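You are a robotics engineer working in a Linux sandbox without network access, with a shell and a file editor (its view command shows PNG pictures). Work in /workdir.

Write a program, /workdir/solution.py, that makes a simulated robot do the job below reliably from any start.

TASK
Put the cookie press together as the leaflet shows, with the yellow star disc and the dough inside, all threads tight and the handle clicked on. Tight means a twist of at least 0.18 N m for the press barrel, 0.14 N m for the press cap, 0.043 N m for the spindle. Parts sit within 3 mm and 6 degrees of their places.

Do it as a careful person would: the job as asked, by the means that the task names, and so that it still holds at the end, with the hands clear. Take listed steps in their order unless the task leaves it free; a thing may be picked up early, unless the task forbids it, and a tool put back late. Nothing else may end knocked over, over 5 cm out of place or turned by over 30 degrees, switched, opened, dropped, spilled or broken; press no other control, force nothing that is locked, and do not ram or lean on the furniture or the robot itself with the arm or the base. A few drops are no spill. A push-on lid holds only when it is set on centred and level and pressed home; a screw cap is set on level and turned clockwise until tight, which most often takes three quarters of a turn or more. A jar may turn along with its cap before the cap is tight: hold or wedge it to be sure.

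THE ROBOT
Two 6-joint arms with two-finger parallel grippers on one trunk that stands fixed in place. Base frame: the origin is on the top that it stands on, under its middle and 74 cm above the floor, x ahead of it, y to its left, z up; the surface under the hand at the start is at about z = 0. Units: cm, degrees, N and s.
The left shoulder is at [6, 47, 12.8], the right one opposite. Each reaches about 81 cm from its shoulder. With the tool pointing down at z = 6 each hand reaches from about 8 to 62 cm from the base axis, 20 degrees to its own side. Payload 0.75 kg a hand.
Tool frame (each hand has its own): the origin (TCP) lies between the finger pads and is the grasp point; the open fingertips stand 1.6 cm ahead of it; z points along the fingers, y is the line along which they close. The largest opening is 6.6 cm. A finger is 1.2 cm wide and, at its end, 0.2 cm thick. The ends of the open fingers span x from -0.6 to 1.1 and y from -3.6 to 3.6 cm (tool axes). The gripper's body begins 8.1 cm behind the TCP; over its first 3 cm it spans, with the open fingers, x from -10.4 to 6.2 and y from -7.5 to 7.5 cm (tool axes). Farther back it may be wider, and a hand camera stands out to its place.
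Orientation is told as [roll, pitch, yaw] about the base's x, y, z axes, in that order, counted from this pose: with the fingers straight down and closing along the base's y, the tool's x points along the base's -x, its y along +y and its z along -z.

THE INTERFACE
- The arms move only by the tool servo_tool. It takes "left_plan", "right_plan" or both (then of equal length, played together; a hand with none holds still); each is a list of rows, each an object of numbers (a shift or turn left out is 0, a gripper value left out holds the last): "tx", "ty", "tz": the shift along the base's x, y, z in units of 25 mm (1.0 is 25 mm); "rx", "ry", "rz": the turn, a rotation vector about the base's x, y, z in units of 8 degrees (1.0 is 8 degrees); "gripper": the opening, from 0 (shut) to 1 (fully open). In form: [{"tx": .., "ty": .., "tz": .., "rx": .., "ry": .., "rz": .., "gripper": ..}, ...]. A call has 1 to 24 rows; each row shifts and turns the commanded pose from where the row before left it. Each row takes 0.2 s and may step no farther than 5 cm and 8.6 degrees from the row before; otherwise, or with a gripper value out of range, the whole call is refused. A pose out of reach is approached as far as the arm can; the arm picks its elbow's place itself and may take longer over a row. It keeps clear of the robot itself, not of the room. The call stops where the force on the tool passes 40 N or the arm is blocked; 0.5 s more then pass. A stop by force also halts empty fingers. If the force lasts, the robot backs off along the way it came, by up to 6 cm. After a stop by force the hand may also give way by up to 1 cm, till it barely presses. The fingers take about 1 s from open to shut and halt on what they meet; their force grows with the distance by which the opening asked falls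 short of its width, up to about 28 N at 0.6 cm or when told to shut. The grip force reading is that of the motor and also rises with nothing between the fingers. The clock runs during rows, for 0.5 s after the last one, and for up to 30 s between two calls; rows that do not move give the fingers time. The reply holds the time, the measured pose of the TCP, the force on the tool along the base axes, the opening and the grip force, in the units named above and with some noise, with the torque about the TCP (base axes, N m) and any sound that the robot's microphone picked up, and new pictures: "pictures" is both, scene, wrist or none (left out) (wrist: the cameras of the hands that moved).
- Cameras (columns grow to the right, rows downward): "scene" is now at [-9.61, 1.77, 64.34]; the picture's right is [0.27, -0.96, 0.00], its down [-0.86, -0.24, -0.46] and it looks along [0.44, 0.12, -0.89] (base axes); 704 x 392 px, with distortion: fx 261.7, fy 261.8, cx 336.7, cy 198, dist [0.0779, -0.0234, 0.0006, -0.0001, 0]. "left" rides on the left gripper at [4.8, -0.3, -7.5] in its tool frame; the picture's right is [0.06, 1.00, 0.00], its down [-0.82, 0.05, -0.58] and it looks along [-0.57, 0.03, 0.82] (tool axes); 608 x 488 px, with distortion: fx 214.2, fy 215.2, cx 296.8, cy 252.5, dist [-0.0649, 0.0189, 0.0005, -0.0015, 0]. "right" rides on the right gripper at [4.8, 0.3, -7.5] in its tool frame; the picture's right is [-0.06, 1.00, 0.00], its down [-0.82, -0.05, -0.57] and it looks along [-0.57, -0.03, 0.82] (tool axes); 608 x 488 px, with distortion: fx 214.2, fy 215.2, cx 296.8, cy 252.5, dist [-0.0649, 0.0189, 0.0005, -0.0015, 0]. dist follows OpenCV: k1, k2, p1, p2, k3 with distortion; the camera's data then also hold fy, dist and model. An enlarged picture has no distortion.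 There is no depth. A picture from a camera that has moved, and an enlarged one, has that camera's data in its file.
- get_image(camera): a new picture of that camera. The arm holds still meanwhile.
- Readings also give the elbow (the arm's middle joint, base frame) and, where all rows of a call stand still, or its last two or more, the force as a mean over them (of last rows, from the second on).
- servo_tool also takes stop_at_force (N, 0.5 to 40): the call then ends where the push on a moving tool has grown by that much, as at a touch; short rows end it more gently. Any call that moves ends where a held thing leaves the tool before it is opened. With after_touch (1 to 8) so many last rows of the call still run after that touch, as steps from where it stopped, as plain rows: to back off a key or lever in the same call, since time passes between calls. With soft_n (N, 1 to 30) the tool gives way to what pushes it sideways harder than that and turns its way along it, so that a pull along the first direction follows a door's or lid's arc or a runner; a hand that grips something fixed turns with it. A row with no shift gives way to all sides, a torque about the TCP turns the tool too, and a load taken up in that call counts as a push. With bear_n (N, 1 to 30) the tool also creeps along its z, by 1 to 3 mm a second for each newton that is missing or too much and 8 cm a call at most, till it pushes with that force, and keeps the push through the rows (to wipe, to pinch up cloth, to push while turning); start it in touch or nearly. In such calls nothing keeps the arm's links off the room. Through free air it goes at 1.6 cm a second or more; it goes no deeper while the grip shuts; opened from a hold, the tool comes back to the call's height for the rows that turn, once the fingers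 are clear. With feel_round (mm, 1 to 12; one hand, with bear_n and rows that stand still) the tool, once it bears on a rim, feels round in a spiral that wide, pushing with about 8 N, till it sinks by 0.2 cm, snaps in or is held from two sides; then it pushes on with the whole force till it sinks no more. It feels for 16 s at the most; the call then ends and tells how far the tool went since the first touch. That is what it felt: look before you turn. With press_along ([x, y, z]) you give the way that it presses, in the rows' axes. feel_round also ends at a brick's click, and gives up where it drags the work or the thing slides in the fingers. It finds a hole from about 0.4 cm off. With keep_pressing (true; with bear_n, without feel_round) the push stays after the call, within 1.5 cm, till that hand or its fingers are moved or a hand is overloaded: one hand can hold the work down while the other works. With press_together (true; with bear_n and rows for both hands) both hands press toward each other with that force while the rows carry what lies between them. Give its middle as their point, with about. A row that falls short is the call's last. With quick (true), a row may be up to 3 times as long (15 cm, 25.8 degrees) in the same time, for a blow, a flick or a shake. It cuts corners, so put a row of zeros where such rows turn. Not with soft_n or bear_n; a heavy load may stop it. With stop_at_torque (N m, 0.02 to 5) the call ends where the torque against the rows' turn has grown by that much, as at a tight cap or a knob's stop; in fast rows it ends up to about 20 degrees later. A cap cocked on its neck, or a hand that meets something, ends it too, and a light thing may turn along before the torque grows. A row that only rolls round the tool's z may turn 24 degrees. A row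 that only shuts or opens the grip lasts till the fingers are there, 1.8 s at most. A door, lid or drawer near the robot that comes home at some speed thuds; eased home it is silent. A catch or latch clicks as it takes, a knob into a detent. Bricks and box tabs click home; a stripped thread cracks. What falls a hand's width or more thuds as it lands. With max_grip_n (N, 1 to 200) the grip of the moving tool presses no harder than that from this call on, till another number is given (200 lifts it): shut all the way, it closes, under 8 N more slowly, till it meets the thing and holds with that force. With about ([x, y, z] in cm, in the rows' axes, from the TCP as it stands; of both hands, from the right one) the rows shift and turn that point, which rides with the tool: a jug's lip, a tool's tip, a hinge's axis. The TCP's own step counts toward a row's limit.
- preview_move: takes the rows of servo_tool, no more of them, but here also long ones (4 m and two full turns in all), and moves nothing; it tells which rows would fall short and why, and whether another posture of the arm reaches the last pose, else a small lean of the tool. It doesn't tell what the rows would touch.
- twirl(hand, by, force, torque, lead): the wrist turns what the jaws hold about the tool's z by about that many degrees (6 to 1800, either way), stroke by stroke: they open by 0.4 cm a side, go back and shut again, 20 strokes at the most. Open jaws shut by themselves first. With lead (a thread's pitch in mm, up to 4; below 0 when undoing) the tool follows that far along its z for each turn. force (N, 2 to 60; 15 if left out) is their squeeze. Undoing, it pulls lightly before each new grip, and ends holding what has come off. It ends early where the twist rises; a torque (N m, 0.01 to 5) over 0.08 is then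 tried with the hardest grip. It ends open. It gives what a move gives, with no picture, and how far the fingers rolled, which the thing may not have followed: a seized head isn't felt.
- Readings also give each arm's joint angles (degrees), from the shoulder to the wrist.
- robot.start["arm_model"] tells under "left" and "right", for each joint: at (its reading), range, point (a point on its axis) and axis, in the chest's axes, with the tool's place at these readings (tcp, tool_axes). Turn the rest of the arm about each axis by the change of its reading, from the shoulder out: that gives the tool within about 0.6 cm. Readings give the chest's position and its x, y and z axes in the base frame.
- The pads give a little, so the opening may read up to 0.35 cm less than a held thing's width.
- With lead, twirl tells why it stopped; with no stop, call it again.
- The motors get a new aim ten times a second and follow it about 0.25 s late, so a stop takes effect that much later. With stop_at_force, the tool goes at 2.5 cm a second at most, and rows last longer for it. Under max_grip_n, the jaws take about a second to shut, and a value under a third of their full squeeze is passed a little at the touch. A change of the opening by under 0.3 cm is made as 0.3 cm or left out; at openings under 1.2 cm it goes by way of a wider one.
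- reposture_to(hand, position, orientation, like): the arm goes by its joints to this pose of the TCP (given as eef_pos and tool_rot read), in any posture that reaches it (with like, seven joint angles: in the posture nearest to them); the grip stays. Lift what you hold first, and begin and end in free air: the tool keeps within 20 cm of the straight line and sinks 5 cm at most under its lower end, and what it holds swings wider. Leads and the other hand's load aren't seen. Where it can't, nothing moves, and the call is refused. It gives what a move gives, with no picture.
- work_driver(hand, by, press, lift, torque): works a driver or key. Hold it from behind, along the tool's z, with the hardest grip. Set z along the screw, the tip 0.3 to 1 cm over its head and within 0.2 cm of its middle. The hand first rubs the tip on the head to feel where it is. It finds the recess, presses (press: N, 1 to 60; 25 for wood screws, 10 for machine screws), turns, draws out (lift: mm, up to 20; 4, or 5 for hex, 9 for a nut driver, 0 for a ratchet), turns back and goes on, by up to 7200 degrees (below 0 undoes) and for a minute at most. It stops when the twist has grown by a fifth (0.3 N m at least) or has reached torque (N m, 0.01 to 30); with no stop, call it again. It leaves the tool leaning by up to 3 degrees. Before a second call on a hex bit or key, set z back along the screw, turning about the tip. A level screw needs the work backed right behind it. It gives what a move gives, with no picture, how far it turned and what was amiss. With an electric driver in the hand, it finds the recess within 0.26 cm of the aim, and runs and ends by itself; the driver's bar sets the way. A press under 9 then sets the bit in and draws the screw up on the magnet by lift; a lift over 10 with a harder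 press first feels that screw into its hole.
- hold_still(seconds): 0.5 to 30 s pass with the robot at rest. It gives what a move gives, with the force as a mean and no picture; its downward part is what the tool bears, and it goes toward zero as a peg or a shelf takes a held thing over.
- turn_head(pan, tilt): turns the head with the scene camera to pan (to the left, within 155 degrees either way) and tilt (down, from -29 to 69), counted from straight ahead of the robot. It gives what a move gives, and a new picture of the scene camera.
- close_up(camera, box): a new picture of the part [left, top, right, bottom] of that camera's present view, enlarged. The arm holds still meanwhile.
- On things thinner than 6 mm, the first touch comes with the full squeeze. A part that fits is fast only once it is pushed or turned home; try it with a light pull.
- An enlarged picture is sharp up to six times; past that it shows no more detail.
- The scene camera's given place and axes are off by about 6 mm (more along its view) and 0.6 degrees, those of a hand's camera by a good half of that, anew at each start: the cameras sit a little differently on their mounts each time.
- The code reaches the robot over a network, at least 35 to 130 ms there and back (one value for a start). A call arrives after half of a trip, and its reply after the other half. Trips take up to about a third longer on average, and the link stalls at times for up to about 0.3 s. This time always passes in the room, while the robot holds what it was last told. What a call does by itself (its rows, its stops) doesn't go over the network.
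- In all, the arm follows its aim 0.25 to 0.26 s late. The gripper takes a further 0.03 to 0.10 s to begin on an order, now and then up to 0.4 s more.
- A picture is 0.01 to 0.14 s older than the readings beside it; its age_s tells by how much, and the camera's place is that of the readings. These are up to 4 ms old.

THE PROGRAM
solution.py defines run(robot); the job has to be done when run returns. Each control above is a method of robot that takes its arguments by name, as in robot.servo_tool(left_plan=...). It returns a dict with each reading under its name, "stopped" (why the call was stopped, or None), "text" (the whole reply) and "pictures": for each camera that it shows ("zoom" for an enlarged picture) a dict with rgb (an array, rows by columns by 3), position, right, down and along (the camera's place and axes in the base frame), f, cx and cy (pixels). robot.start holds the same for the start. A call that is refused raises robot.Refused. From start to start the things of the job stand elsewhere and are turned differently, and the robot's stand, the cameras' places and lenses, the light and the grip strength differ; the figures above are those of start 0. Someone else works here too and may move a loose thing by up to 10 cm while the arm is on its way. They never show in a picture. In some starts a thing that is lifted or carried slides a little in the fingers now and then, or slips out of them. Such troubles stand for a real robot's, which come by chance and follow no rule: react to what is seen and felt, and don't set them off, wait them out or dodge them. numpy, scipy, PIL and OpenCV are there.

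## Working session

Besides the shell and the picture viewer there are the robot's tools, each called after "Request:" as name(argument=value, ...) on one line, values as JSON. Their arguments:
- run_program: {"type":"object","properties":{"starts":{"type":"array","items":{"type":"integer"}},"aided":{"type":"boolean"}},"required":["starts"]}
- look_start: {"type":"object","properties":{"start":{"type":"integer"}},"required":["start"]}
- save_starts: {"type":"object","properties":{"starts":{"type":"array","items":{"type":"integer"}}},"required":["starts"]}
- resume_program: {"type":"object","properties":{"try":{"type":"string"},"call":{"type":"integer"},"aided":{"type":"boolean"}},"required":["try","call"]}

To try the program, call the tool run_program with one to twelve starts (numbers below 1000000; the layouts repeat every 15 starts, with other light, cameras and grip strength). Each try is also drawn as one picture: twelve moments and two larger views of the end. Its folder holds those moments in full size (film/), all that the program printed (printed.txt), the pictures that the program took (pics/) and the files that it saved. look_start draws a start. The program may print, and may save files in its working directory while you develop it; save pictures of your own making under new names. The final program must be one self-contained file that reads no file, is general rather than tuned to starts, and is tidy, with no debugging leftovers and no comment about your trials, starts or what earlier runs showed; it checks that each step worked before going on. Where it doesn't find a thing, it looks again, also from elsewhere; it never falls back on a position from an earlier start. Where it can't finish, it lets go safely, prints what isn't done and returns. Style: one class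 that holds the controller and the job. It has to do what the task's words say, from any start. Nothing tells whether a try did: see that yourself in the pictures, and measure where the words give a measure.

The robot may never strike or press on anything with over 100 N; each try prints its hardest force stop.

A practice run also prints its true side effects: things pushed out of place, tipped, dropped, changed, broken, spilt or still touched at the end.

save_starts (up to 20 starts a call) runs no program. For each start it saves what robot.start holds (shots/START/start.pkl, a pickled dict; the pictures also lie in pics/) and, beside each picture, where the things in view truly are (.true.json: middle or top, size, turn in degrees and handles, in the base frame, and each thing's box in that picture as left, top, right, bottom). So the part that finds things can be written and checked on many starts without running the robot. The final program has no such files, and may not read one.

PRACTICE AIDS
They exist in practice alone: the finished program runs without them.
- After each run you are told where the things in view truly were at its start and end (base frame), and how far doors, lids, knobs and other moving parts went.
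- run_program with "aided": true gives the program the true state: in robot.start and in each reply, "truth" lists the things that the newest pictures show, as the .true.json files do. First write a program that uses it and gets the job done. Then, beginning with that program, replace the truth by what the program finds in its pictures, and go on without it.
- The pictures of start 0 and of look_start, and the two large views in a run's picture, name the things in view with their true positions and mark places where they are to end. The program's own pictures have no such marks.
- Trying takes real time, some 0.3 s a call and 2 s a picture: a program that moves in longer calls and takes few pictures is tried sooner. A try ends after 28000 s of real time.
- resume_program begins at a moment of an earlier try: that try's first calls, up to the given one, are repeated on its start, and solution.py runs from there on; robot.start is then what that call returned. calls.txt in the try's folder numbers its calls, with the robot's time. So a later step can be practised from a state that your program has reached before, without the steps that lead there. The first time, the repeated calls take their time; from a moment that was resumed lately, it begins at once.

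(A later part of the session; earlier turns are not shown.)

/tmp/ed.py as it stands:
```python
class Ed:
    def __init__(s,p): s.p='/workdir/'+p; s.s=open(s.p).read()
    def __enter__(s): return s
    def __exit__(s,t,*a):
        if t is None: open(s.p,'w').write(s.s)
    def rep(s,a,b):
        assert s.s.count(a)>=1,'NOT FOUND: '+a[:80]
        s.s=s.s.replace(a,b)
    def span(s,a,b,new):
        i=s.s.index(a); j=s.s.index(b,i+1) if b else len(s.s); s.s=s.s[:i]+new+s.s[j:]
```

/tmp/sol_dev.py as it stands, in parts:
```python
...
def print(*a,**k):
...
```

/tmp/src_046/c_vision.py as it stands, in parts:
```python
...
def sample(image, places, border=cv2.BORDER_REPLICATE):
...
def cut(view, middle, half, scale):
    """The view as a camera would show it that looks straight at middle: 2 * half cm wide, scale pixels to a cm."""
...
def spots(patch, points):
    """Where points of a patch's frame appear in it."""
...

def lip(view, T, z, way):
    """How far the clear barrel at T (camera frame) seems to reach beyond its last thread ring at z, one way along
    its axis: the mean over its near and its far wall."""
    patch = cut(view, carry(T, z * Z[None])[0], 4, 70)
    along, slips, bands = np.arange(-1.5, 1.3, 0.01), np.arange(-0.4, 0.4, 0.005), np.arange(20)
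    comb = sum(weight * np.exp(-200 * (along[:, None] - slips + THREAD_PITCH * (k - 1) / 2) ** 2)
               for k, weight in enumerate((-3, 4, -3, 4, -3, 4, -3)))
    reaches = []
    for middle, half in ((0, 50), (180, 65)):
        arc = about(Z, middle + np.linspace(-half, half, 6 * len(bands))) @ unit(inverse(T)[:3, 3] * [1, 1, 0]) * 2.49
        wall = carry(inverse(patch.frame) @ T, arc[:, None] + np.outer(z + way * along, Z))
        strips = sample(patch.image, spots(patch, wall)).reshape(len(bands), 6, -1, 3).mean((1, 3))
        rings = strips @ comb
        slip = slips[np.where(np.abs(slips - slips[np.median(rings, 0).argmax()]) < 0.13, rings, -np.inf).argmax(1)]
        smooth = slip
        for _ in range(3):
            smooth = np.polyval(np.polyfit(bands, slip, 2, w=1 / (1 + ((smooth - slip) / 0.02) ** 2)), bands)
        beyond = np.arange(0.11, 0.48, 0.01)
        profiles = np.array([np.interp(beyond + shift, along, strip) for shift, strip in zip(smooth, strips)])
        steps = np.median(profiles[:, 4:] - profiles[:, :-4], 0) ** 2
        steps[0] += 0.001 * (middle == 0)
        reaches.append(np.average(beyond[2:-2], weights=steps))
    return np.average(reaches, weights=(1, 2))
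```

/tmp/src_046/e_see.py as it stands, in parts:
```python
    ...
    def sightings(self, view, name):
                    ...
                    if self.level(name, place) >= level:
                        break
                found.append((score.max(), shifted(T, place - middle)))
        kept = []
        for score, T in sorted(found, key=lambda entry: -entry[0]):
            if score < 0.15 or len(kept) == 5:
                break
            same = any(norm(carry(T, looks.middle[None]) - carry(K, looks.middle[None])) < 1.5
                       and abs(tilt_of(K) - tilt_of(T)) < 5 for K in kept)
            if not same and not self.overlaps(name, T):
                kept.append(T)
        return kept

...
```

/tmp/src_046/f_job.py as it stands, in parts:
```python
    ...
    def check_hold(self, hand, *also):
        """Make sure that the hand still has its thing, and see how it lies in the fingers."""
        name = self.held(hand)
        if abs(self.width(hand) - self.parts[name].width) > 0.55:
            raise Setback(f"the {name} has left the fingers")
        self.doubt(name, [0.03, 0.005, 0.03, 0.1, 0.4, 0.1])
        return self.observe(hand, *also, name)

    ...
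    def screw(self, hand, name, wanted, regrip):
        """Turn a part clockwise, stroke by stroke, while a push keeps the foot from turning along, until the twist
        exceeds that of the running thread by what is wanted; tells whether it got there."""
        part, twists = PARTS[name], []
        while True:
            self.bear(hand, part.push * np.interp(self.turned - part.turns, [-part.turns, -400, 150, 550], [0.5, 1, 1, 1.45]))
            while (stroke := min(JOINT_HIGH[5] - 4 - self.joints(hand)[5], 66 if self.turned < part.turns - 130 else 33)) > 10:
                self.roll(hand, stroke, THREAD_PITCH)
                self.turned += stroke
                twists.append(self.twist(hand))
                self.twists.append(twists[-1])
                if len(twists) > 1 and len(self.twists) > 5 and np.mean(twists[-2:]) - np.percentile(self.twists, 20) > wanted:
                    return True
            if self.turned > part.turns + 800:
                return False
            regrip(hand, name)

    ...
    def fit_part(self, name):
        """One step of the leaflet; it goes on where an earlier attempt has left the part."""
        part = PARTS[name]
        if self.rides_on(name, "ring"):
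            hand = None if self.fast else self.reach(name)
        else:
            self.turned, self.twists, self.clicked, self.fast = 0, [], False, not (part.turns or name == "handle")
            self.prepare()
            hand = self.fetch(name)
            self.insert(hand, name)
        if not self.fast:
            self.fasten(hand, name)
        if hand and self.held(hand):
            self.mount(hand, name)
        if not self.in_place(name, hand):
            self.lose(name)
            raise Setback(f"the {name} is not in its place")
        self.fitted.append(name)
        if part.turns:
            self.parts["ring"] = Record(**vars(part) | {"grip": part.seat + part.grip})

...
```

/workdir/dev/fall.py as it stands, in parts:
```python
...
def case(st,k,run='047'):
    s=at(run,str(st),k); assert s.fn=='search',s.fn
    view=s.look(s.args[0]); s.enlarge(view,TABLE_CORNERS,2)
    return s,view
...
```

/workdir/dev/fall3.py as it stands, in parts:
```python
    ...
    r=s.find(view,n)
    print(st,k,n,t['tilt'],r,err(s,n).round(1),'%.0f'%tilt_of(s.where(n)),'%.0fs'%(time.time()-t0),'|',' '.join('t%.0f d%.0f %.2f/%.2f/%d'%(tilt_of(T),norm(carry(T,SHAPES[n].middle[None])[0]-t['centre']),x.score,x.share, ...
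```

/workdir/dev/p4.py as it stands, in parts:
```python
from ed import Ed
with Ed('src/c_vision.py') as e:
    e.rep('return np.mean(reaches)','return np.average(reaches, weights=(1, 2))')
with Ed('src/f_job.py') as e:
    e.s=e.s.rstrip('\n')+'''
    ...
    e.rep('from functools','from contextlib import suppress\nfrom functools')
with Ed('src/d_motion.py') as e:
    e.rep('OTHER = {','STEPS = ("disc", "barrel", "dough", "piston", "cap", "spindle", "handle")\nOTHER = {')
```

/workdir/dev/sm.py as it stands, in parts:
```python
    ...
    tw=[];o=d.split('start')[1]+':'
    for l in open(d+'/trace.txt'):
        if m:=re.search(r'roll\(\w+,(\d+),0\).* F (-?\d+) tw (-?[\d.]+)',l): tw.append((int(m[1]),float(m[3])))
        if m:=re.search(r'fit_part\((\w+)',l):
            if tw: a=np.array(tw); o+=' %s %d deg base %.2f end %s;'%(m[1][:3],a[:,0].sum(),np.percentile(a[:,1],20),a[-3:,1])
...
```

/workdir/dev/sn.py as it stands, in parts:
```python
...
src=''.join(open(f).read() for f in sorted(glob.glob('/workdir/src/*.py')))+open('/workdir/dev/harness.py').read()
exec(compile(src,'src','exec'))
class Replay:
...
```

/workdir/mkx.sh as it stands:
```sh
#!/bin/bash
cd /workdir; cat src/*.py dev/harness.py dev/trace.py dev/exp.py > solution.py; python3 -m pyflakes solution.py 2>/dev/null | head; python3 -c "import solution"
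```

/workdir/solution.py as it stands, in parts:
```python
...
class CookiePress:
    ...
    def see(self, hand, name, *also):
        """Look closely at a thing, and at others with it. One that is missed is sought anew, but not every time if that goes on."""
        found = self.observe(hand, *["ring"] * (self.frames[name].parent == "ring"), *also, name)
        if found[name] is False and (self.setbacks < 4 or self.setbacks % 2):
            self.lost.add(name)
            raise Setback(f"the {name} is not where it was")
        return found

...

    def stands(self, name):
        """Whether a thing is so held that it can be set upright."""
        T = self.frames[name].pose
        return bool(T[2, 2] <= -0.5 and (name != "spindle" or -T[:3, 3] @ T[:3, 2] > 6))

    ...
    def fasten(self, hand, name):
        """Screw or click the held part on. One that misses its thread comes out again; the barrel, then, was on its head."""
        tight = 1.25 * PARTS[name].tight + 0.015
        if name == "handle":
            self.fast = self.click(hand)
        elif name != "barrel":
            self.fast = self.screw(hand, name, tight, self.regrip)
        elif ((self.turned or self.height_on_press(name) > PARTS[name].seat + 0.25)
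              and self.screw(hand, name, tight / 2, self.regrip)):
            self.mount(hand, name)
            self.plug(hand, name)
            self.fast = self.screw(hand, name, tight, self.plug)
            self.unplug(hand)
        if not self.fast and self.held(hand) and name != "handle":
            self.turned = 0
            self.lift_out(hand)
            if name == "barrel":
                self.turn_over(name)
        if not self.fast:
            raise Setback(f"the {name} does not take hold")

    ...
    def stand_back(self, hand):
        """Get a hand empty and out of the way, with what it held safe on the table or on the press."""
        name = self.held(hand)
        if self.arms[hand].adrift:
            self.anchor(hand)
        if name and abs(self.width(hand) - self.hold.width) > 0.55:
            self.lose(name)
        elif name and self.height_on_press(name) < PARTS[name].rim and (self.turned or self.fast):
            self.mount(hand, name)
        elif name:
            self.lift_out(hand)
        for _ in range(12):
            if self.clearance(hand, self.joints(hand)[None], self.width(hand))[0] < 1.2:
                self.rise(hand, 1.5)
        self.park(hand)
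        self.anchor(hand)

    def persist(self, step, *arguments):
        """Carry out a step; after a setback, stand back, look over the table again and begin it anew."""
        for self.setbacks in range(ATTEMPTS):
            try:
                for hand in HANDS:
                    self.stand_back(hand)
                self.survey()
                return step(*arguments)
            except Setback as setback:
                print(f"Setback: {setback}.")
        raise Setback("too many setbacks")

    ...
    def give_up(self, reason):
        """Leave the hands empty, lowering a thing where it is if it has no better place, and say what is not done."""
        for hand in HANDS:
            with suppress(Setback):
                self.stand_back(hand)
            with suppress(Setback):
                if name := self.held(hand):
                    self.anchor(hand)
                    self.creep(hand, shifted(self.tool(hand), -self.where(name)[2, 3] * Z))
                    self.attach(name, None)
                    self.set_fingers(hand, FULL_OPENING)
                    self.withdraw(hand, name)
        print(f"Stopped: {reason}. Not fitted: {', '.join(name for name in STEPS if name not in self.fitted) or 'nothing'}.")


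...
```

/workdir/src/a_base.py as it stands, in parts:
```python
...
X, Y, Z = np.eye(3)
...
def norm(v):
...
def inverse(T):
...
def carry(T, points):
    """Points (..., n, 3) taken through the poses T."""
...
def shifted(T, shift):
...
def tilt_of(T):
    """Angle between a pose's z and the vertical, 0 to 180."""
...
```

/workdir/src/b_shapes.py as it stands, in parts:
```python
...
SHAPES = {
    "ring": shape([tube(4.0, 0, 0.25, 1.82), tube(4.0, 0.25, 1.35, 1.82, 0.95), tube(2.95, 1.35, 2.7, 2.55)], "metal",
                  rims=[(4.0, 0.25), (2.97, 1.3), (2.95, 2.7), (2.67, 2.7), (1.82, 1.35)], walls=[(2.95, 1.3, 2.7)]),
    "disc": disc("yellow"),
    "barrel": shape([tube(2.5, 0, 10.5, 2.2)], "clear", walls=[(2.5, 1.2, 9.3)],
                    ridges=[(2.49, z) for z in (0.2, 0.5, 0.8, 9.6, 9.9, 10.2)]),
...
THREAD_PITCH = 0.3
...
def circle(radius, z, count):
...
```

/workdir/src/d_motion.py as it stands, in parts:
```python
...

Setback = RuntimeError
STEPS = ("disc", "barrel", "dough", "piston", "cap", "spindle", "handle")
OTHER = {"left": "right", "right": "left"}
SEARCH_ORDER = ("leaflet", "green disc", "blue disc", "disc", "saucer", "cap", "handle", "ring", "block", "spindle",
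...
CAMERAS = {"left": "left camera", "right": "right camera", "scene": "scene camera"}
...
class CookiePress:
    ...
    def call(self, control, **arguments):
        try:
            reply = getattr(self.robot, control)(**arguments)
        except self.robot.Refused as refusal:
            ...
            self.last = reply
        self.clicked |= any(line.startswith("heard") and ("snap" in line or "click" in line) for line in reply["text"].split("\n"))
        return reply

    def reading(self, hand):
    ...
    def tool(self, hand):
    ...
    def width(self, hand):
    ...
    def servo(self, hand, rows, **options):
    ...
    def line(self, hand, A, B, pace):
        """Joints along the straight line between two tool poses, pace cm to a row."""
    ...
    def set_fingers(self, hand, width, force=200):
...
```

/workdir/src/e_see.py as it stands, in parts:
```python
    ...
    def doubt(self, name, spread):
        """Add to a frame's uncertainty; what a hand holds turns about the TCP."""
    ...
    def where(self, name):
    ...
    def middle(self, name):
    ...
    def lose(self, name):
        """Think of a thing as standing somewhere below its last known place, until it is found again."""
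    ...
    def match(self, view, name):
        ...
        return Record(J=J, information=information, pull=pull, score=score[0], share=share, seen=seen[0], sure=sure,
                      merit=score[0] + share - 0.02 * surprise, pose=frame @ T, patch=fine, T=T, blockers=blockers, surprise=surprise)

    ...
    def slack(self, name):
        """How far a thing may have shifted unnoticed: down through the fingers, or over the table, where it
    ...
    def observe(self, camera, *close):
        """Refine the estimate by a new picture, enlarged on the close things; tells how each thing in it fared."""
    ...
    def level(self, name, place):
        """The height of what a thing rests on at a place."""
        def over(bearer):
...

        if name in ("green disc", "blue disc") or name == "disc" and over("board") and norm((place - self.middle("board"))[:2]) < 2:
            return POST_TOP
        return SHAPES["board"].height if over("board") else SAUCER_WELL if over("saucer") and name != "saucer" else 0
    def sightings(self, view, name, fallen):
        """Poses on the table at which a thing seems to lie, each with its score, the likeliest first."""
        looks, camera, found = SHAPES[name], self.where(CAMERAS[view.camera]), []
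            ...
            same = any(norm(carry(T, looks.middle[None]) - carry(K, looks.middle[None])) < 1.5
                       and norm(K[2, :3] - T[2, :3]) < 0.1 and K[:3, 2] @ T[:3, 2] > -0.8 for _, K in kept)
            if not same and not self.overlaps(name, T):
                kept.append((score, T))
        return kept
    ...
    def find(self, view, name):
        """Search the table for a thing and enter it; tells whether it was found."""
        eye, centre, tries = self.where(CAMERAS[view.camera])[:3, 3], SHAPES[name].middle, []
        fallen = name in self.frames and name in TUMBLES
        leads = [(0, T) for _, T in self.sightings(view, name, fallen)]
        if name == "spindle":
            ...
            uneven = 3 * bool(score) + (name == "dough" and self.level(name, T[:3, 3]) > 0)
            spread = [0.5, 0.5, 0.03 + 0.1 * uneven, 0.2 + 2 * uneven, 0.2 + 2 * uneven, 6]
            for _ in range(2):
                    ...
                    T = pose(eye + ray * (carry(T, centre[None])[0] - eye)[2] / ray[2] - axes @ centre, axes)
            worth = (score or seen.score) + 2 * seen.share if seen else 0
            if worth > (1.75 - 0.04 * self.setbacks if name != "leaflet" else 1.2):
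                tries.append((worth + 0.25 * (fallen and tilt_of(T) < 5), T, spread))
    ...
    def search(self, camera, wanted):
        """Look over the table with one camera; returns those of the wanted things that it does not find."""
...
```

View /workdir/pics/m.png

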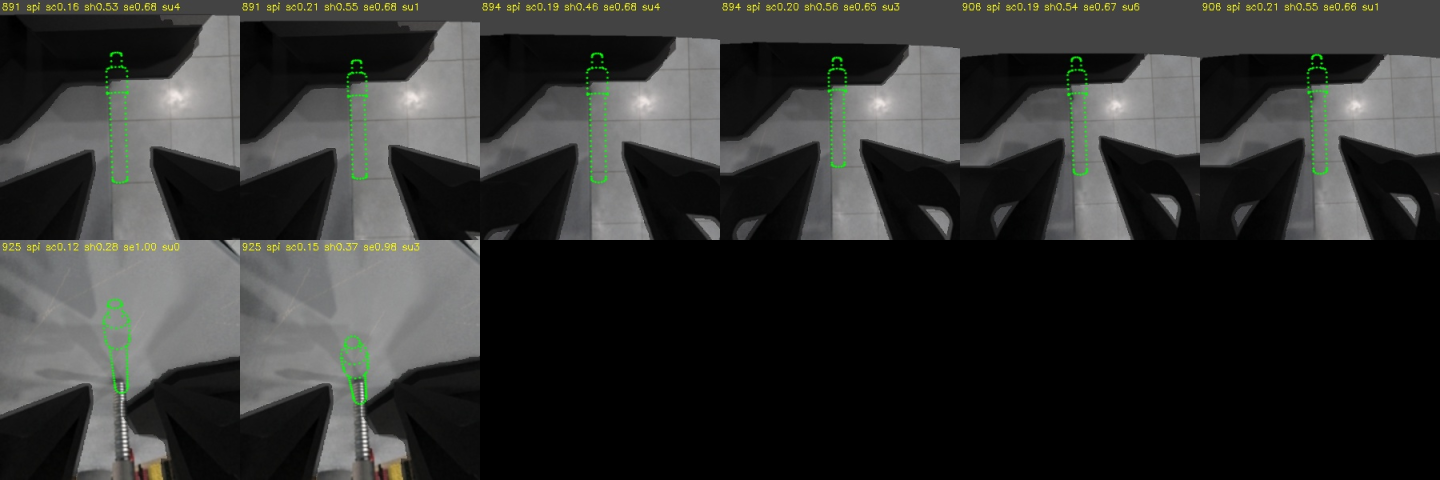

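```bash
cd /workdir/dev; python3 - <<'EOF'
from ed import Ed
with Ed('src/c_vision.py') as e:
    e.rep('''def lip(view''','''def threaded(view, T):
    """How clearly, from 0 to 1, the turns of a thread show along a spindle at T (camera frame)."""
    patch, along = cut(view, carry(T, 3.4 * Z[None])[0], 4.5, 20), np.linspace(0.4, 6.35, 120)
    lines = carry(inverse(patch.frame) @ T, circle(0.45, 0, 8)[:, None] + np.outer(along, Z))
    waves = sample(patch.image, spots(patch, lines)).mean(2) * np.exp(2j * np.pi * along / THREAD_PITCH)
    depth = np.median(np.abs(waves.reshape(8, 4, -1).mean(2)).max(0))
    return depth / (depth + 0.01)


def lip(view''')
with Ed('src/e_see.py') as e:
    e.rep("""each with its score, the likeliest""","the likeliest")
    e.rep("for _, K in kept)","for K in kept)"); e.rep("kept.append((score, T))","kept.append(T)")
    e.span("        leads = [(0, T)","            spread = [0.5",'''        leads = self.sightings(view, name, fallen)
        if name == "spindle":
            leads = [T for T in leads if fallen and norm(T[:3, 3] - self.where(name)[:3, 3]) < 18]
            leads += self.sightings(view, "spindle's thread", True)
        for T in leads:
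            by_thread = name == "spindle" and tilt_of(T) > 45
            uneven = 3 * by_thread + (name == "dough" and self.level(name, T[:3, 3]) > 0)
''')
    e.rep("""            worth = (score or seen.score) + 2 * seen.share if seen else 0
""","""            if seen and by_thread:
                seen.score = threaded(view, inverse(camera) @ seen.pose)
            worth = seen.score + 2 * seen.share if seen else 0
""")
    e.rep("""        eye, centre, tries = self.where(CAMERAS[view.camera])[:3, 3], SHAPES[name].middle, []
        fallen =""","""        camera, centre, tries = self.where(CAMERAS[view.camera]), SHAPES[name].middle, []
        eye, fallen = camera[:3, 3],""")
with Ed('src/f_job.py') as e:
    e.rep("""        if name and abs(self.width(hand) - self.hold.width) > 0.55:
            self.lose(name)
""","""        if name and not self.still_holds(hand, name):
            self.lose(name)
""")
    e.rep("""            raise Setback(f"the {name} has left the fingers")
""","""            raise Setback(f"the {name} has slipped")
""")
    e.rep("""    def stands(self""",'''    def still_holds(self, hand, name):
        """Whether a thing is between the fingers at all. If it has slipped far, see how it hangs now."""
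        if abs(self.width(hand) - self.hold.width) > 0.55:
            self.set_fingers(hand, 0, self.hold.force)
            self.servo(hand, [{}] * 12)
            self.hold = Record(**vars(self.hold) | {"width": self.width(hand)})
            self.lost.add(name)
        if name in self.lost and self.width(hand) > 0.35:
            self.lost.remove(name)
            self.frames[name].pose = shifted(self.frames[name].pose, -self.tool(hand)[2, :3])
            self.doubt(name, 1.7 * np.array(self.slack(name)))
            self.observe(hand, name)
        return self.width(hand) > 0.35

    def stands(self''')
import glob,re,numpy as np
R={}
for d in glob.glob('/workdir/runs/05[34]_start*')+glob.glob('/workdir/runs/046_start*'):
    tw=[]
    for l in open(d+'/trace.txt'):
        if m:=re.search(r'roll\(\w+,(\d+),0\).* F (-?\d+) tw (-?[\d.]+)',l): tw.append((int(m[1]),float(m[3])))
        if (m:=re.search(r'fit_part\((\w+)',l)):
            if tw:
                a=np.array(tw); c=a[:,0].cumsum(); n=(c<{'barrel':660,'cap':660,'spindle':1020}[m[1]]).sum(); t=a[:n,1]
                R.setdefault(m[1],[]).append(max((t[i]+t[i-1])/2-np.percentile(t[:i+1],20) for i in range(5,n)))
            tw=[]
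for k,v in R.items(): print(k,np.sort(v).round(2))
EOF
sed -i "s/^CASES=\[/CASES=[(55,882,'spindle'),(55,919,'spindle'),/; s/s=at(run,str(st),k); assert/s=at('054' if st==55 else run,str(st),k); assert/" fall.py; sed -i '/^sg=/,/^CookiePress.sightings=sight/d' fall3.py; sed -i 's/x.score+2\*x.share>1.3/x.score+2*x.share>1.45/' fall3.py; python3 fall3.py spindle; cd ..; grep -hE "observe\((left|right),(ring|disc|barrel|dough|piston|cap|spindle|handle)\)" runs/05[34]*/trace.txt | grep "?" | sed -E 's/ (blu|gre|sau|blo|dou|pis|han|rin|cap|spi)[+!]//g; s/err.*tilt//' | cut -c1-70 | tr '\n' ';'
```

```text
barrel [0.01 0.01 0.01 0.02 0.02 0.02 0.03 0.03 0.03 0.03 0.03 0.03 0.04 0.04
 0.04]
cap [0.01 0.02 0.02 0.02 0.03 0.03 0.04 0.04 0.04 0.04 0.04 0.05 0.05 0.06
 0.08]
spindle [0.01 0.01 0.02 0.02 0.02 0.02 0.02 0.03 0.03 0.03 0.03 0.04 0.04 0.04
 0.04]
55 882 spindle 1 True [-27.5   9.2 -22.7] 88 36s | t88 d50 0.37/0.54/75 t88 d37 0.67/0.52/93 t88 d49 0.47/0.57/40 t88 d37 0.69/0.54/93
55 919 spindle 0 True [ 2.  -3.5 -4.2] 88 34s | t88 d46 0.64/0.45/57 t88 d4 0.73/0.59/91 t88 d28 0.74/0.48/37 t88 d49 0.62/0.67/20 t88 d6 0.84/0.65/89 t88 d24 0.48/0.60/95
40 296 spindle 88 True [ 0.5  0.3 -0.2] 91 27s | t88 d3 0.94/0.63/85 t88 d20 0.69/0.61/53 t88 d0 0.95/0.68/88 t88 d16 0.64/0.49/86 t88 d18 0.57/0.55/81 t88 d3 0.95/0.57/88 t88 d13 0.61/0.55/56 t88 d20 0.58/0.61/56 t88 d1 0.92/0.68/94
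41 317 spindle 88 True [-0.6 -0.1 -0.2] 92 31s | t88 d0 0.96/0.77/87 t88 d3 0.97/0.60/89 t88 d26 0.59/0.53/87 t88 d16 0.58/0.47/94 t88 d25 0.76/0.48/90 t88 d17 0.50/0.48/87 t88 d26 0.76/0.55/86 t88 d1 0.97/0.77/88
42 350 spindle 0 True [ 0.2 -0.1 -0. ] 0 28s | t0 d0 0.42/0.82/88 t88 d23 0.73/0.50/92 t88 d33 0.82/0.48/92 t88 d24 0.67/0.53/89 t88 d32 0.43/0.54/87 t88 d33 0.49/0.53/68 t88 d24 0.69/0.49/88 t88 d33 0.80/0.56/91 t88 d32 0.76/0.48/93 t88 d5 0.59/0.57/57 t88 d5 0.65/0.58/60
43 357 spindle 74 True [ 0.  -0.2 -0.9] 86 31s | t88 d3 0.97/0.50/89 t88 d1 0.97/0.74/71 t88 d28 0.75/0.49/93 t88 d1 0.94/0.65/75 t88 d30 0.74/0.49/88 t88 d2 0.97/0.63/58 t88 d4 0.72/0.58/41
#171 observe(left,barrel)  bar? | barrel  89.9/90 ;#174 observe(left,barrel)  bar? | barrel  90.0/90 ;#455 observe(left,dough)  dou? | dough  0.2/2 inhand [0.4  0.03 0.16] ;#303 observe(left,barrel)  bar? | barrel  90.0/90 ;#891 observe(right,spindle)  spi? | spindle  83.8/0 ;#894 observe(right,spindle)  spi? | spindle  83.8/0 ;#906 observe(right,spindle)  spi? | spindle  83.8/0 ;#430 observe(left,barrel)  bar? | barrel  89.9/90 ;
```

```bash
cd /workdir/dev; python3 - <<'EOF'
from ed import Ed
with Ed('src/c_vision.py') as e: e.rep("return depth / (depth + 0.01)","return depth ** 2 / (depth ** 2 + 0.07 ** 2)")
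with Ed('src/e_see.py') as e: e.rep("pose=frame @ T, patch=fine, T=T, blockers=blockers, surprise=surprise)","pose=frame @ T)")
with Ed('src/f_job.py') as e:
    e.rep("PARTS[name].tight + 0.015","PARTS[name].tight + 0.02")
    e.rep("            except Setback as setback:","            except TROUBLES as setback:")
    e.rep("    except Setback as setback:\n        press","    except TROUBLES as setback:\n        press")
    e.rep("suppress(Setback)","suppress(*TROUBLES)")
with Ed('src/d_motion.py') as e: e.rep("Setback = RuntimeError\n","Setback = RuntimeError\nTROUBLES = (Setback, ValueError, cv2.error)                                 # the last two: a picture that cannot be used\n")
with Ed('dev/sn.py') as e: e.rep("exec(compile(src,","src=src.replace('pose=frame @ T)','pose=frame @ T, patch=fine, T=T, blockers=blockers, surprise=surprise)')\nexec(compile(src,")
for f in('mk.sh','mkx.sh'):
    with Ed(f) as e: e.rep("> solution.py","| sed 's/pose=frame @ T)/pose=frame @ T, patch=fine, T=T, blockers=blockers, surprise=surprise)/' > solution.py")
EOF
python3 fall3.py spindle | cut -c1-150; cd ..; cat > fin.sh <<'EOF'
#!/bin/bash
cd /workdir; cat src/*.py > solution.py; python3 -m pyflakes solution.py 2>&1 | head -5; python3 -c "import solution"; wc -l solution.py; awk 'length>128{print FILENAME": "FNR": "length}' solution.py
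EOF
chmod +x fin.sh; ./fin.sh; python3 - <<'EOF'
import ast,re
s=open('/workdir/solution.py').read(); t=ast.parse(s)
names=[n.name for n in ast.walk(t) if isinstance(n,ast.FunctionDef)]+[x.id for n in t.body if isinstance(n,ast.Assign) for tg in n.targets for x in ast.walk(tg) if isinstance(x,ast.Name)]
print([n for n in names if len(re.findall(r'\b'+n+r'\b',s))<2])
EOF
```

```text
55 882 spindle 1 False [-27.5   9.2 -22.6] 88 34s | 
55 919 spindle 0 False [ 5.1 46.3 -4.2] 88 36s | t88 d6 0.37/0.65/89
40 296 spindle 88 True [ 0.5  0.3 -0.2] 91 29s | t88 d3 0.86/0.63/85 t88 d0 0.89/0.68/88 t88 d3 0.87/0.57/88 t88 d1 0.75/0.68/94
41 317 spindle 88 True [-0.6 -0.1 -0.2] 92 28s | t88 d0 0.94/0.77/87 t88 d3 0.94/0.60/89 t88 d1 0.94/0.77/88
42 350 spindle 0 True [ 0.2 -0.1 -0. ] 0 29s | t0 d0 0.42/0.82/88
43 357 spindle 74 True [ 0.  -0.2 -0.9] 86 30s | t88 d3 0.96/0.50/89 t88 d1 0.96/0.74/71 t88 d1 0.81/0.65/75 t88 d2 0.96/0.63/58
python3.13: No module named pyflakes
1859 solution.py
solution.py: 696: 131
solution.py: 1140: 132
solution.py: 1304: 132
['run', '__init__']
```

```bash
cd /workdir; sed -n '696p;1140p;1304p' solution.py; cd dev; python3 - <<'EOF'
from ed import Ed
with Ed('src/f_job.py') as e:
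    e.rep("""                if len(twists) > 1 and len(self.twists) > 5 and np.mean(twists[-2:]) - np.percentile(self.twists, 20) > wanted:
""","""                excess = np.mean(twists[-2:]) - np.percentile(self.twists, 20)
                if len(twists) > 1 and len(self.twists) > 5 and excess > wanted:
                    print(f"The {name} bears a twist of {excess:.2f} N m after {self.turned:.0f} degrees.")
""")
    e.rep("""        self.fitted.append(name)
""","""        self.fitted.append(name)
        print(f"The {name} is {'clicked on' if name == 'handle' else 'in its place'}.")
""")
    e.rep('''Look closely at a thing, and at others with it. One that is missed is sought anew, but not every time if that goes on.''','''Look closely at a thing, and at others with it. One that is missed is sought anew; if that does not help,
        every other attempt goes on by the head camera's finding.''')
with Ed('src/d_motion.py') as e:
    e.rep("""        self.clicked |= any(line.startswith("heard") and ("snap" in line or "click" in line) for line in reply["text"].split("\\n"))
""","""        sounds = [line for line in reply["text"].splitlines() if line.startswith("heard")]
        self.clicked |= any("snap" in sound or "click" in sound for sound in sounds)
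""")
with Ed('src/e_see.py') as e:
    e.rep("""        if name in ("green disc", "blue disc") or name == "disc" and over("board") and norm((place - self.middle("board"))[:2]) < 2:
""","""        on_middle_post = name == "disc" and over("board") and norm((place - self.middle("board"))[:2]) < 2
        if name in ("green disc", "blue disc") or on_middle_post:
""")
EOF
cd ..; ./fin.sh; cp solution.py /tmp/sol_055.py
```

```text
        self.clicked |= any(line.startswith("heard") and ("snap" in line or "click" in line) for line in reply["text"].split("\n"))
        if name in ("green disc", "blue disc") or name == "disc" and over("board") and norm((place - self.middle("board"))[:2]) < 2:
        """Look closely at a thing, and at others with it. One that is missed is sought anew, but not every time if that goes on."""
python3.13: No module named pyflakes
1865 solution.py
```

Request:
run_program(starts=[1201,2404,3607,4808,6009,7213])

```text
start 1201: the program ran to its end; ended at 1036 s after 1108 calls; force stops 0; side effects: none; picture: runs/055_start1201/film.png
truly, at the start (base frame, cm): press foot ring middle [22.8, -0.5, 1.4], turned -103.0 degrees; star disc middle [3.4, 24.2, 2.4], turned -88.0 degrees; dough log middle [35.5, 18.4, 3.6], turned -166.0 degrees; piston middle [1.0, -34.3, 1.4], turned -134.0 degrees; press barrel middle [26.0, 13.2, 2.5], turned 118.0 degrees; press cap middle [17.6, -20.9, 1.3], turned -20.0 degrees; spindle middle [7.9, -13.9, 5.8], turned -64.0 degrees; press handle middle [16.1, -33.0, 1.2], turned 69.0 degrees; leaflet middle [43.4, -19.9, 13.3], turned -90.0 degrees; dough saucer middle [20.5, 33.0, 0.4], turned -90.0 degrees; spindle block middle [7.9, -13.9, 1.8], turned -64.0 degrees; flower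 disc middle [5.7, 31.6, 2.4], turned -108.0 degrees; disc board middle [3.4, 24.2, 1.1], turned -108.0 degrees; ribbon disc middle [1.0, 16.8, 2.4], turned -68.0 degrees
truly, at the end (base frame, cm): press foot ring middle [13.4, -3.7, 1.4], turned 141.0 degrees; star disc middle [13.4, -3.7, 1.6], turned 151.0 degrees; dough log middle [13.3, -3.7, 5.4], turned 115.0 degrees; press barrel middle [13.4, -3.7, 7.0], turned 83.0 degrees; press cap middle [13.4, -3.7, 12.6], turned 23.0 degrees; spindle middle [13.4, -3.7, 17.6], turned 5.0 degrees; press handle middle [13.4, -3.7, 22.6], turned 90.0 degrees; dough saucer middle [20.5, 33.0, 0.4], turned -90.0 degrees; flower disc middle [5.7, 31.6, 2.4], turned -108.0 degrees; leaflet middle [43.4, -19.9, 13.3], turned -90.0 degrees; disc board middle [3.4, 24.2, 1.1], turned -108.0 degrees
The disc is in its place.
The barrel bears a twist of 0.17 N m after 775 degrees.
The barrel bears a twist of 0.32 N m after 841 degrees.
The barrel is in its place.
The dough is in its place.
The piston is in its place.
The cap bears a twist of 0.26 N m after 736 degrees.
The cap is in its place.
The spindle bears a twist of 0.14 N m after 1093 degrees.
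The spindle is in its place.
The handle is clicked on.

start 2404: the program ran to its end; ended at 1071 s after 1093 calls; force stops 0; side effects: none; picture: runs/055_start2404/film.png
truly, at the start (base frame, cm): press foot ring middle [12.7, -7.3, 1.4], turned -158.0 degrees; star disc middle [1.3, 20.6, 2.4], turned -69.0 degrees; dough log middle [32.4, 16.0, 3.6], turned -49.0 degrees; piston middle [26.3, -13.9, 1.4], turned -57.0 degrees; press barrel middle [19.7, 19.6, 2.5], turned 114.0 degrees; press cap middle [4.4, -21.4, 1.3], turned 17.0 degrees; spindle middle [16.6, -23.0, 5.8], turned -64.0 degrees; press handle middle [21.2, -40.3, 1.2], turned 170.0 degrees; leaflet middle [48.3, -18.7, 13.3], turned -85.0 degrees; spindle block middle [16.6, -23.0, 1.8], turned -64.0 degrees; dough saucer middle [20.5, 33.0, 0.4], turned -90.0 degrees; ribbon disc middle [1.5, 12.8, 2.4], turned -49.0 degrees; disc board middle [1.3, 20.6, 1.1], turned -89.0 degrees; flower disc middle [1.1, 28.4, 2.4], turned -89.0 degrees
truly, at the end (base frame, cm): press foot ring middle [12.2, -2.9, 1.4], turned 173.0 degrees; star disc middle [12.3, -2.8, 1.6], turned -174.0 degrees; dough log middle [12.3, -3.0, 5.4], turned -113.0 degrees; piston middle [12.2, -2.9, 10.3], turned -72.0 degrees; press barrel middle [12.2, -2.9, 7.0], turned 124.0 degrees; press cap middle [12.2, -2.9, 12.6], turned 171.0 degrees; spindle middle [12.2, -2.9, 17.6], turned 66.0 degrees; press handle middle [12.2, -2.9, 22.6], turned -130.0 degrees; dough saucer middle [20.5, 33.0, 0.4], turned -90.0 degrees; spindle block middle [16.6, -23.1, 1.8], turned -64.0 degrees; flower disc middle [1.1, 28.4, 2.4], turned -89.0 degrees; disc board middle [1.3, 20.6, 1.1],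 turned -89.0 degrees; leaflet middle [48.3, -18.7, 13.3], turned -85.0 degrees
Setback: the ring is not where it was.
The disc is in its place.
The barrel bears a twist of 0.14 N m after 741 degrees.
The barrel bears a twist of 0.29 N m after 807 degrees.
The barrel is in its place.
The dough is in its place.
The piston is in its place.
The cap bears a twist of 0.23 N m after 768 degrees.
The cap is in its place.
The spindle bears a twist of 0.14 N m after 1092 degrees.
The spindle is in its place.
The handle is clicked on.

start 3607: the program ran to its end; ended at 1022 s after 1047 calls; force stops 0; side effects: none; picture: runs/055_start3607/film.png
truly, at the start (base frame, cm): press foot ring middle [21.6, -12.8, 1.4], turned 102.0 degrees; star disc middle [8.8, 17.6, 2.4], turned -66.0 degrees; dough log middle [26.9, 20.8, 3.6], turned -8.0 degrees; piston middle [24.5, -31.8, 1.4], turned 1.0 degrees; press barrel middle [31.9, 8.2, 2.5], turned -36.0 degrees; press cap middle [5.4, -28.8, 1.3], turned 80.0 degrees; spindle middle [9.3, -13.4, 5.8], turned -104.0 degrees; press handle middle [22.5, -40.7, 1.2], turned 9.0 degrees; leaflet middle [41.6, -31.3, 13.3], turned -85.0 degrees; ribbon disc middle [9.4, 9.8, 2.4], turned -46.0 degrees; disc board middle [8.8, 17.6, 1.1], turned -86.0 degrees; dough saucer middle [20.5, 33.0, 0.4], turned -90.0 degrees; spindle block middle [9.3, -13.4, 1.8], turned -104.0 degrees; flower disc middle [8.3, 25.4, 2.4], turned -86.0 degrees
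truly, at the end (base frame, cm): press foot ring middle [11.2, -2.6, 1.4], turned 35.0 degrees; star disc middle [11.1, -2.7, 1.6], turned -151.0 degrees; dough log middle [11.2, -2.6, 5.4], turned -43.0 degrees; piston middle [11.1, -2.7, 10.3], turned 29.0 degrees; press barrel middle [11.2, -2.6, 7.0], turned -60.0 degrees; press cap middle [11.2, -2.6, 12.6], turned 61.0 degrees; spindle middle [11.2, -2.6, 17.7], turned -11.0 degrees; press handle middle [11.2, -2.6, 22.6], turned 70.0 degrees; dough saucer middle [20.5, 33.0, 0.4], turned -90.0 degrees; leaflet middle [41.6, -31.3, 13.3], turned -85.0 degrees; flower disc middle [8.3, 25.4, 2.4], turned -86.0 degrees; disc board middle [8.8, 17.6, 1.1], turned -86.0 degrees
The disc is in its place.
The barrel bears a twist of 0.18 N m after 741 degrees.
The barrel bears a twist of 0.26 N m after 807 degrees.
The barrel is in its place.
The dough is in its place.
The piston is in its place.
The cap bears a twist of 0.25 N m after 734 degrees.
The cap is in its place.
The spindle bears a twist of 0.07 N m after 1059 degrees.
The spindle is in its place.
The handle is clicked on.

start 4808: the program ran to its end; ended at 924 s after 900 calls; force stops 0; side effects: none; picture: runs/055_start4808/film.png
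truly, at the start (base frame, cm): press foot ring middle [12.6, -2.1, 1.4], turned 27.0 degrees; star disc middle [2.0, 21.6, 2.4], turned -85.0 degrees; dough log middle [20.9, 30.5, 4.2], turned -116.0 degrees; piston middle [27.4, -0.7, 1.4], turned -130.0 degrees; press barrel middle [28.2, 11.2, 2.5], turned -64.0 degrees; press cap middle [4.0, -24.6, 1.3], turned -159.0 degrees; spindle middle [17.4, -13.6, 5.8], turned -63.0 degrees; press handle middle [24.2, -32.3, 1.2], turned -69.0 degrees; spindle block middle [17.4, -13.6, 1.8], turned -63.0 degrees; leaflet middle [47.7, -28.3, 13.3], turned -90.0 degrees; dough saucer middle [17.8, 32.1, 0.4], turned -70.0 degrees; flower disc middle [4.1, 29.2, 2.4], turned -105.0 degrees; disc board middle [2.0, 21.6, 1.1], turned -105.0 degrees; ribbon disc middle [-0.1, 14.1, 2.4], turned -65.0 degrees
truly, at the end (base frame, cm): press foot ring middle [11.5, -3.5, 1.4], turned -82.0 degrees; star disc middle [11.5, -3.5, 1.6], turned -173.0 degrees; dough log middle [11.4, -3.5, 5.4], turned 169.0 degrees; piston middle [11.4, -3.5, 10.3], turned -153.0 degrees; press barrel middle [11.5, -3.5, 7.0], turned 156.0 degrees; press cap middle [11.5, -3.5, 12.6], turned 156.0 degrees; spindle middle [11.5, -3.5, 17.7], turned 45.0 degrees; press handle middle [11.5, -3.5, 22.6], turned -21.0 degrees; dough saucer middle [17.8, 32.1, 0.4], turned -70.0 degrees; flower disc middle [4.1, 29.2, 2.4], turned -105.0 degrees; leaflet middle [47.7, -28.3, 13.3], turned -90.0 degrees; disc board middle [2.0, 21.6, 1.1], turned -105.0 degrees; spindle block middle [17.3, -13.8, 1.8], turned -63.0 degrees
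The disc is in its place.
The barrel bears a twist of 0.13 N m after 741 degrees.
The barrel bears a twist of 0.34 N m after 807 degrees.
The barrel is in its place.
The dough is in its place.
The piston is in its place.
The cap bears a twist of 0.28 N m after 768 degrees.
The cap is in its place.
The spindle bears a twist of 0.10 N m after 1092 degrees.
The spindle is in its place.
The handle is clicked on.

start 6009: the program ran to its end; ended at 1116 s after 1075 calls; force stops 0; side effects: none; picture: runs/055_start6009/film.png
truly, at the start (base frame, cm): press foot ring middle [17.1, -30.5, 1.4], turned 161.0 degrees; star disc middle [7.9, 15.6, 2.4], turned -69.0 degrees; dough log middle [19.8, 33.1, 4.2], turned 97.0 degrees; piston middle [16.7, -10.7, 1.4], turned -56.0 degrees; press barrel middle [22.3, 9.6, 2.5], turned 96.0 degrees; press cap middle [5.2, -12.0, 1.3], turned -129.0 degrees; spindle middle [29.4, -10.6, 5.8], turned -97.0 degrees; press handle middle [14.5, -1.8, 1.2], turned 63.0 degrees; leaflet middle [47.6, -21.8, 13.3], turned -96.0 degrees; spindle block middle [29.4, -10.6, 1.8], turned -97.0 degrees; ribbon disc middle [8.0, 7.8, 2.4], turned -49.0 degrees; disc board middle [7.9, 15.6, 1.1], turned -89.0 degrees; flower disc middle [7.8, 23.4, 2.4], turned -89.0 degrees; dough saucer middle [22.3, 35.7, 0.4], turned -50.0 degrees
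truly, at the end (base frame, cm): press foot ring middle [24.3, -2.0, 1.4], turned -25.0 degrees; star disc middle [24.2, -2.1, 1.6], turned -161.0 degrees; dough log middle [24.3, -2.1, 5.4], turned 50.0 degrees; piston middle [24.2, -2.1, 10.3], turned -63.0 degrees; press barrel middle [24.3, -2.0, 7.0], turned -64.0 degrees; press cap middle [24.3, -2.0, 12.6], turned -150.0 degrees; spindle middle [24.3, -2.0, 17.7], turned 34.0 degrees; press handle middle [24.3, -2.0, 22.6], turned 50.0 degrees; dough saucer middle [22.3, 35.7, 0.4], turned -50.0 degrees; flower disc middle [7.8, 23.4, 2.4], turned -89.0 degrees; leaflet middle [47.6, -21.8, 13.3], turned -96.0 degrees; disc board middle [7.9, 15.6, 1.1], turned -89.0 degrees
The disc is in its place.
The barrel bears a twist of 0.20 N m after 772 degrees.
The barrel bears a twist of 0.37 N m after 838 degrees.
The barrel is in its place.
The dough is in its place.
The piston is in its place.
The cap bears a twist of 0.32 N m after 773 degrees.
The cap is in its place.
The spindle bears a twist of 0.08 N m after 1065 degrees.
The spindle is in its place.
The handle is clicked on.

start 7213: the program ran to its end; ended at 1308 s after 1133 calls; force stops 0; side effects: none; picture: runs/055_start7213/film.png
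truly, at the start (base frame, cm): press foot ring middle [25.1, 1.8, 1.4], turned -126.0 degrees; star disc middle [2.9, 19.2, 2.4], turned -90.0 degrees; dough log middle [18.4, 25.6, 2.0], turned 126.0 degrees; piston middle [11.2, 2.1, 1.4], turned -29.0 degrees; press barrel middle [26.8, 18.4, 2.5], turned -23.0 degrees; press cap middle [22.8, -32.5, 1.3], turned 73.0 degrees; spindle middle [17.3, -21.6, 5.8], turned -72.0 degrees; press handle middle [2.8, -11.3, 1.2], turned -82.0 degrees; dough saucer middle [28.6, 32.7, 0.4], turned -68.0 degrees; spindle block middle [17.3, -21.6, 1.8], turned -72.0 degrees; leaflet middle [45.6, -30.4, 13.3], turned -105.0 degrees; flower disc middle [5.6, 26.5, 2.4], turned -110.0 degrees; ribbon disc middle [0.2, 11.9, 2.4], turned -70.0 degrees; disc board middle [2.9, 19.2, 1.1], turned -110.0 degrees
truly, at the end (base frame, cm): press foot ring middle [22.3, -2.6, 1.4], turned 114.0 degrees; star disc middle [22.2, -2.5, 1.6], turned 172.0 degrees; dough log middle [22.2, -2.7, 5.4], turned -10.0 degrees; piston middle [22.2, -2.6, 10.3], turned -61.0 degrees; press barrel middle [22.3, -2.6, 7.0], turned -82.0 degrees; press cap middle [22.3, -2.6, 12.6], turned 63.0 degrees; spindle middle [22.3, -2.6, 17.6], turned 37.0 degrees; press handle middle [22.3, -2.6, 22.6], turned -80.0 degrees; dough saucer middle [28.6, 32.7, 0.4], turned -68.0 degrees; leaflet middle [45.6, -30.4, 13.3], turned -105.0 degrees; flower disc middle [5.6, 26.5, 2.4], turned -110.0 degrees; spindle block middle [17.3, -21.6, 1.8], turned -72.0 degrees; disc board middle [2.9, 19.2, 1.1], turned -110.0 degrees
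The disc is in its place.
The barrel bears a twist of 0.20 N m after 740 degrees.
The barrel bears a twist of 0.35 N m after 806 degrees.
The barrel is in its place.
The dough is in its place.
The piston is in its place.
The cap bears a twist of 0.30 N m after 771 degrees.
The cap is in its place.
The spindle bears a twist of 0.10 N m after 1093 degrees.
The spindle is in its place.
Setback: stopped in row 16 (right hand): the held thing left the tool; the commanded pose is now the measured one.
The handle is clicked on.
```

```bash
cd /workdir && ./fin.sh; cmp solution.py /tmp/sol_055.py && echo same; wc -l src/*.py; grep -n "1.25\|TIGHT\|tight" src/*.py | head -60; ls; ls runs 2>/dev/null | tail -5
```

```text
python3.13: No module named pyflakes
1865 solution.py
same
  164 src/a_base.py
  172 src/b_shapes.py
  307 src/c_vision.py
  299 src/d_motion.py
  315 src/e_see.py
  608 src/f_job.py
 1865 total
src/b_shapes.py:96:def part(grip, width, opening, force, rim=0.0, entered=0.0, lands=0.0, seat=0.0, turns=0, push=0, tight=0.0):
src/b_shapes.py:106:    "barrel": part(9.5, 4.85, 6.6, 200, 2.7, 2.52, 2.35, 1.8, turns=720, push=18, tight=0.18),
src/b_shapes.py:109:    "cap": part(3.4, 2.2, 3.8, 200, 12.3, 12.08, 11.9, 11.3, turns=720, push=20, tight=0.14),
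src/b_shapes.py:110:    "spindle": part(8.6, 1.48, 3.0, 200, 13.9, 13.8, 13.5, 12.6, turns=1080, push=7, tight=0.043),
src/f_job.py:499:        tight = 1.25 * PARTS[name].tight + 0.02
src/f_job.py:503:            self.fast = self.screw(hand, name, tight, self.regrip)
src/f_job.py:505:              and self.screw(hand, name, tight / 2, self.regrip)):
src/f_job.py:508:            self.fast = self.screw(hand, name, tight, self.plug)
dbg
dev
f.sh
fin.sh
g.sh
ih.sh
mk.sh
mkx.sh
pics
runs
shots
solution.py
src
start0
t.sh
055_start2404
055_start3607
055_start4808
055_start6009
055_start7213
```

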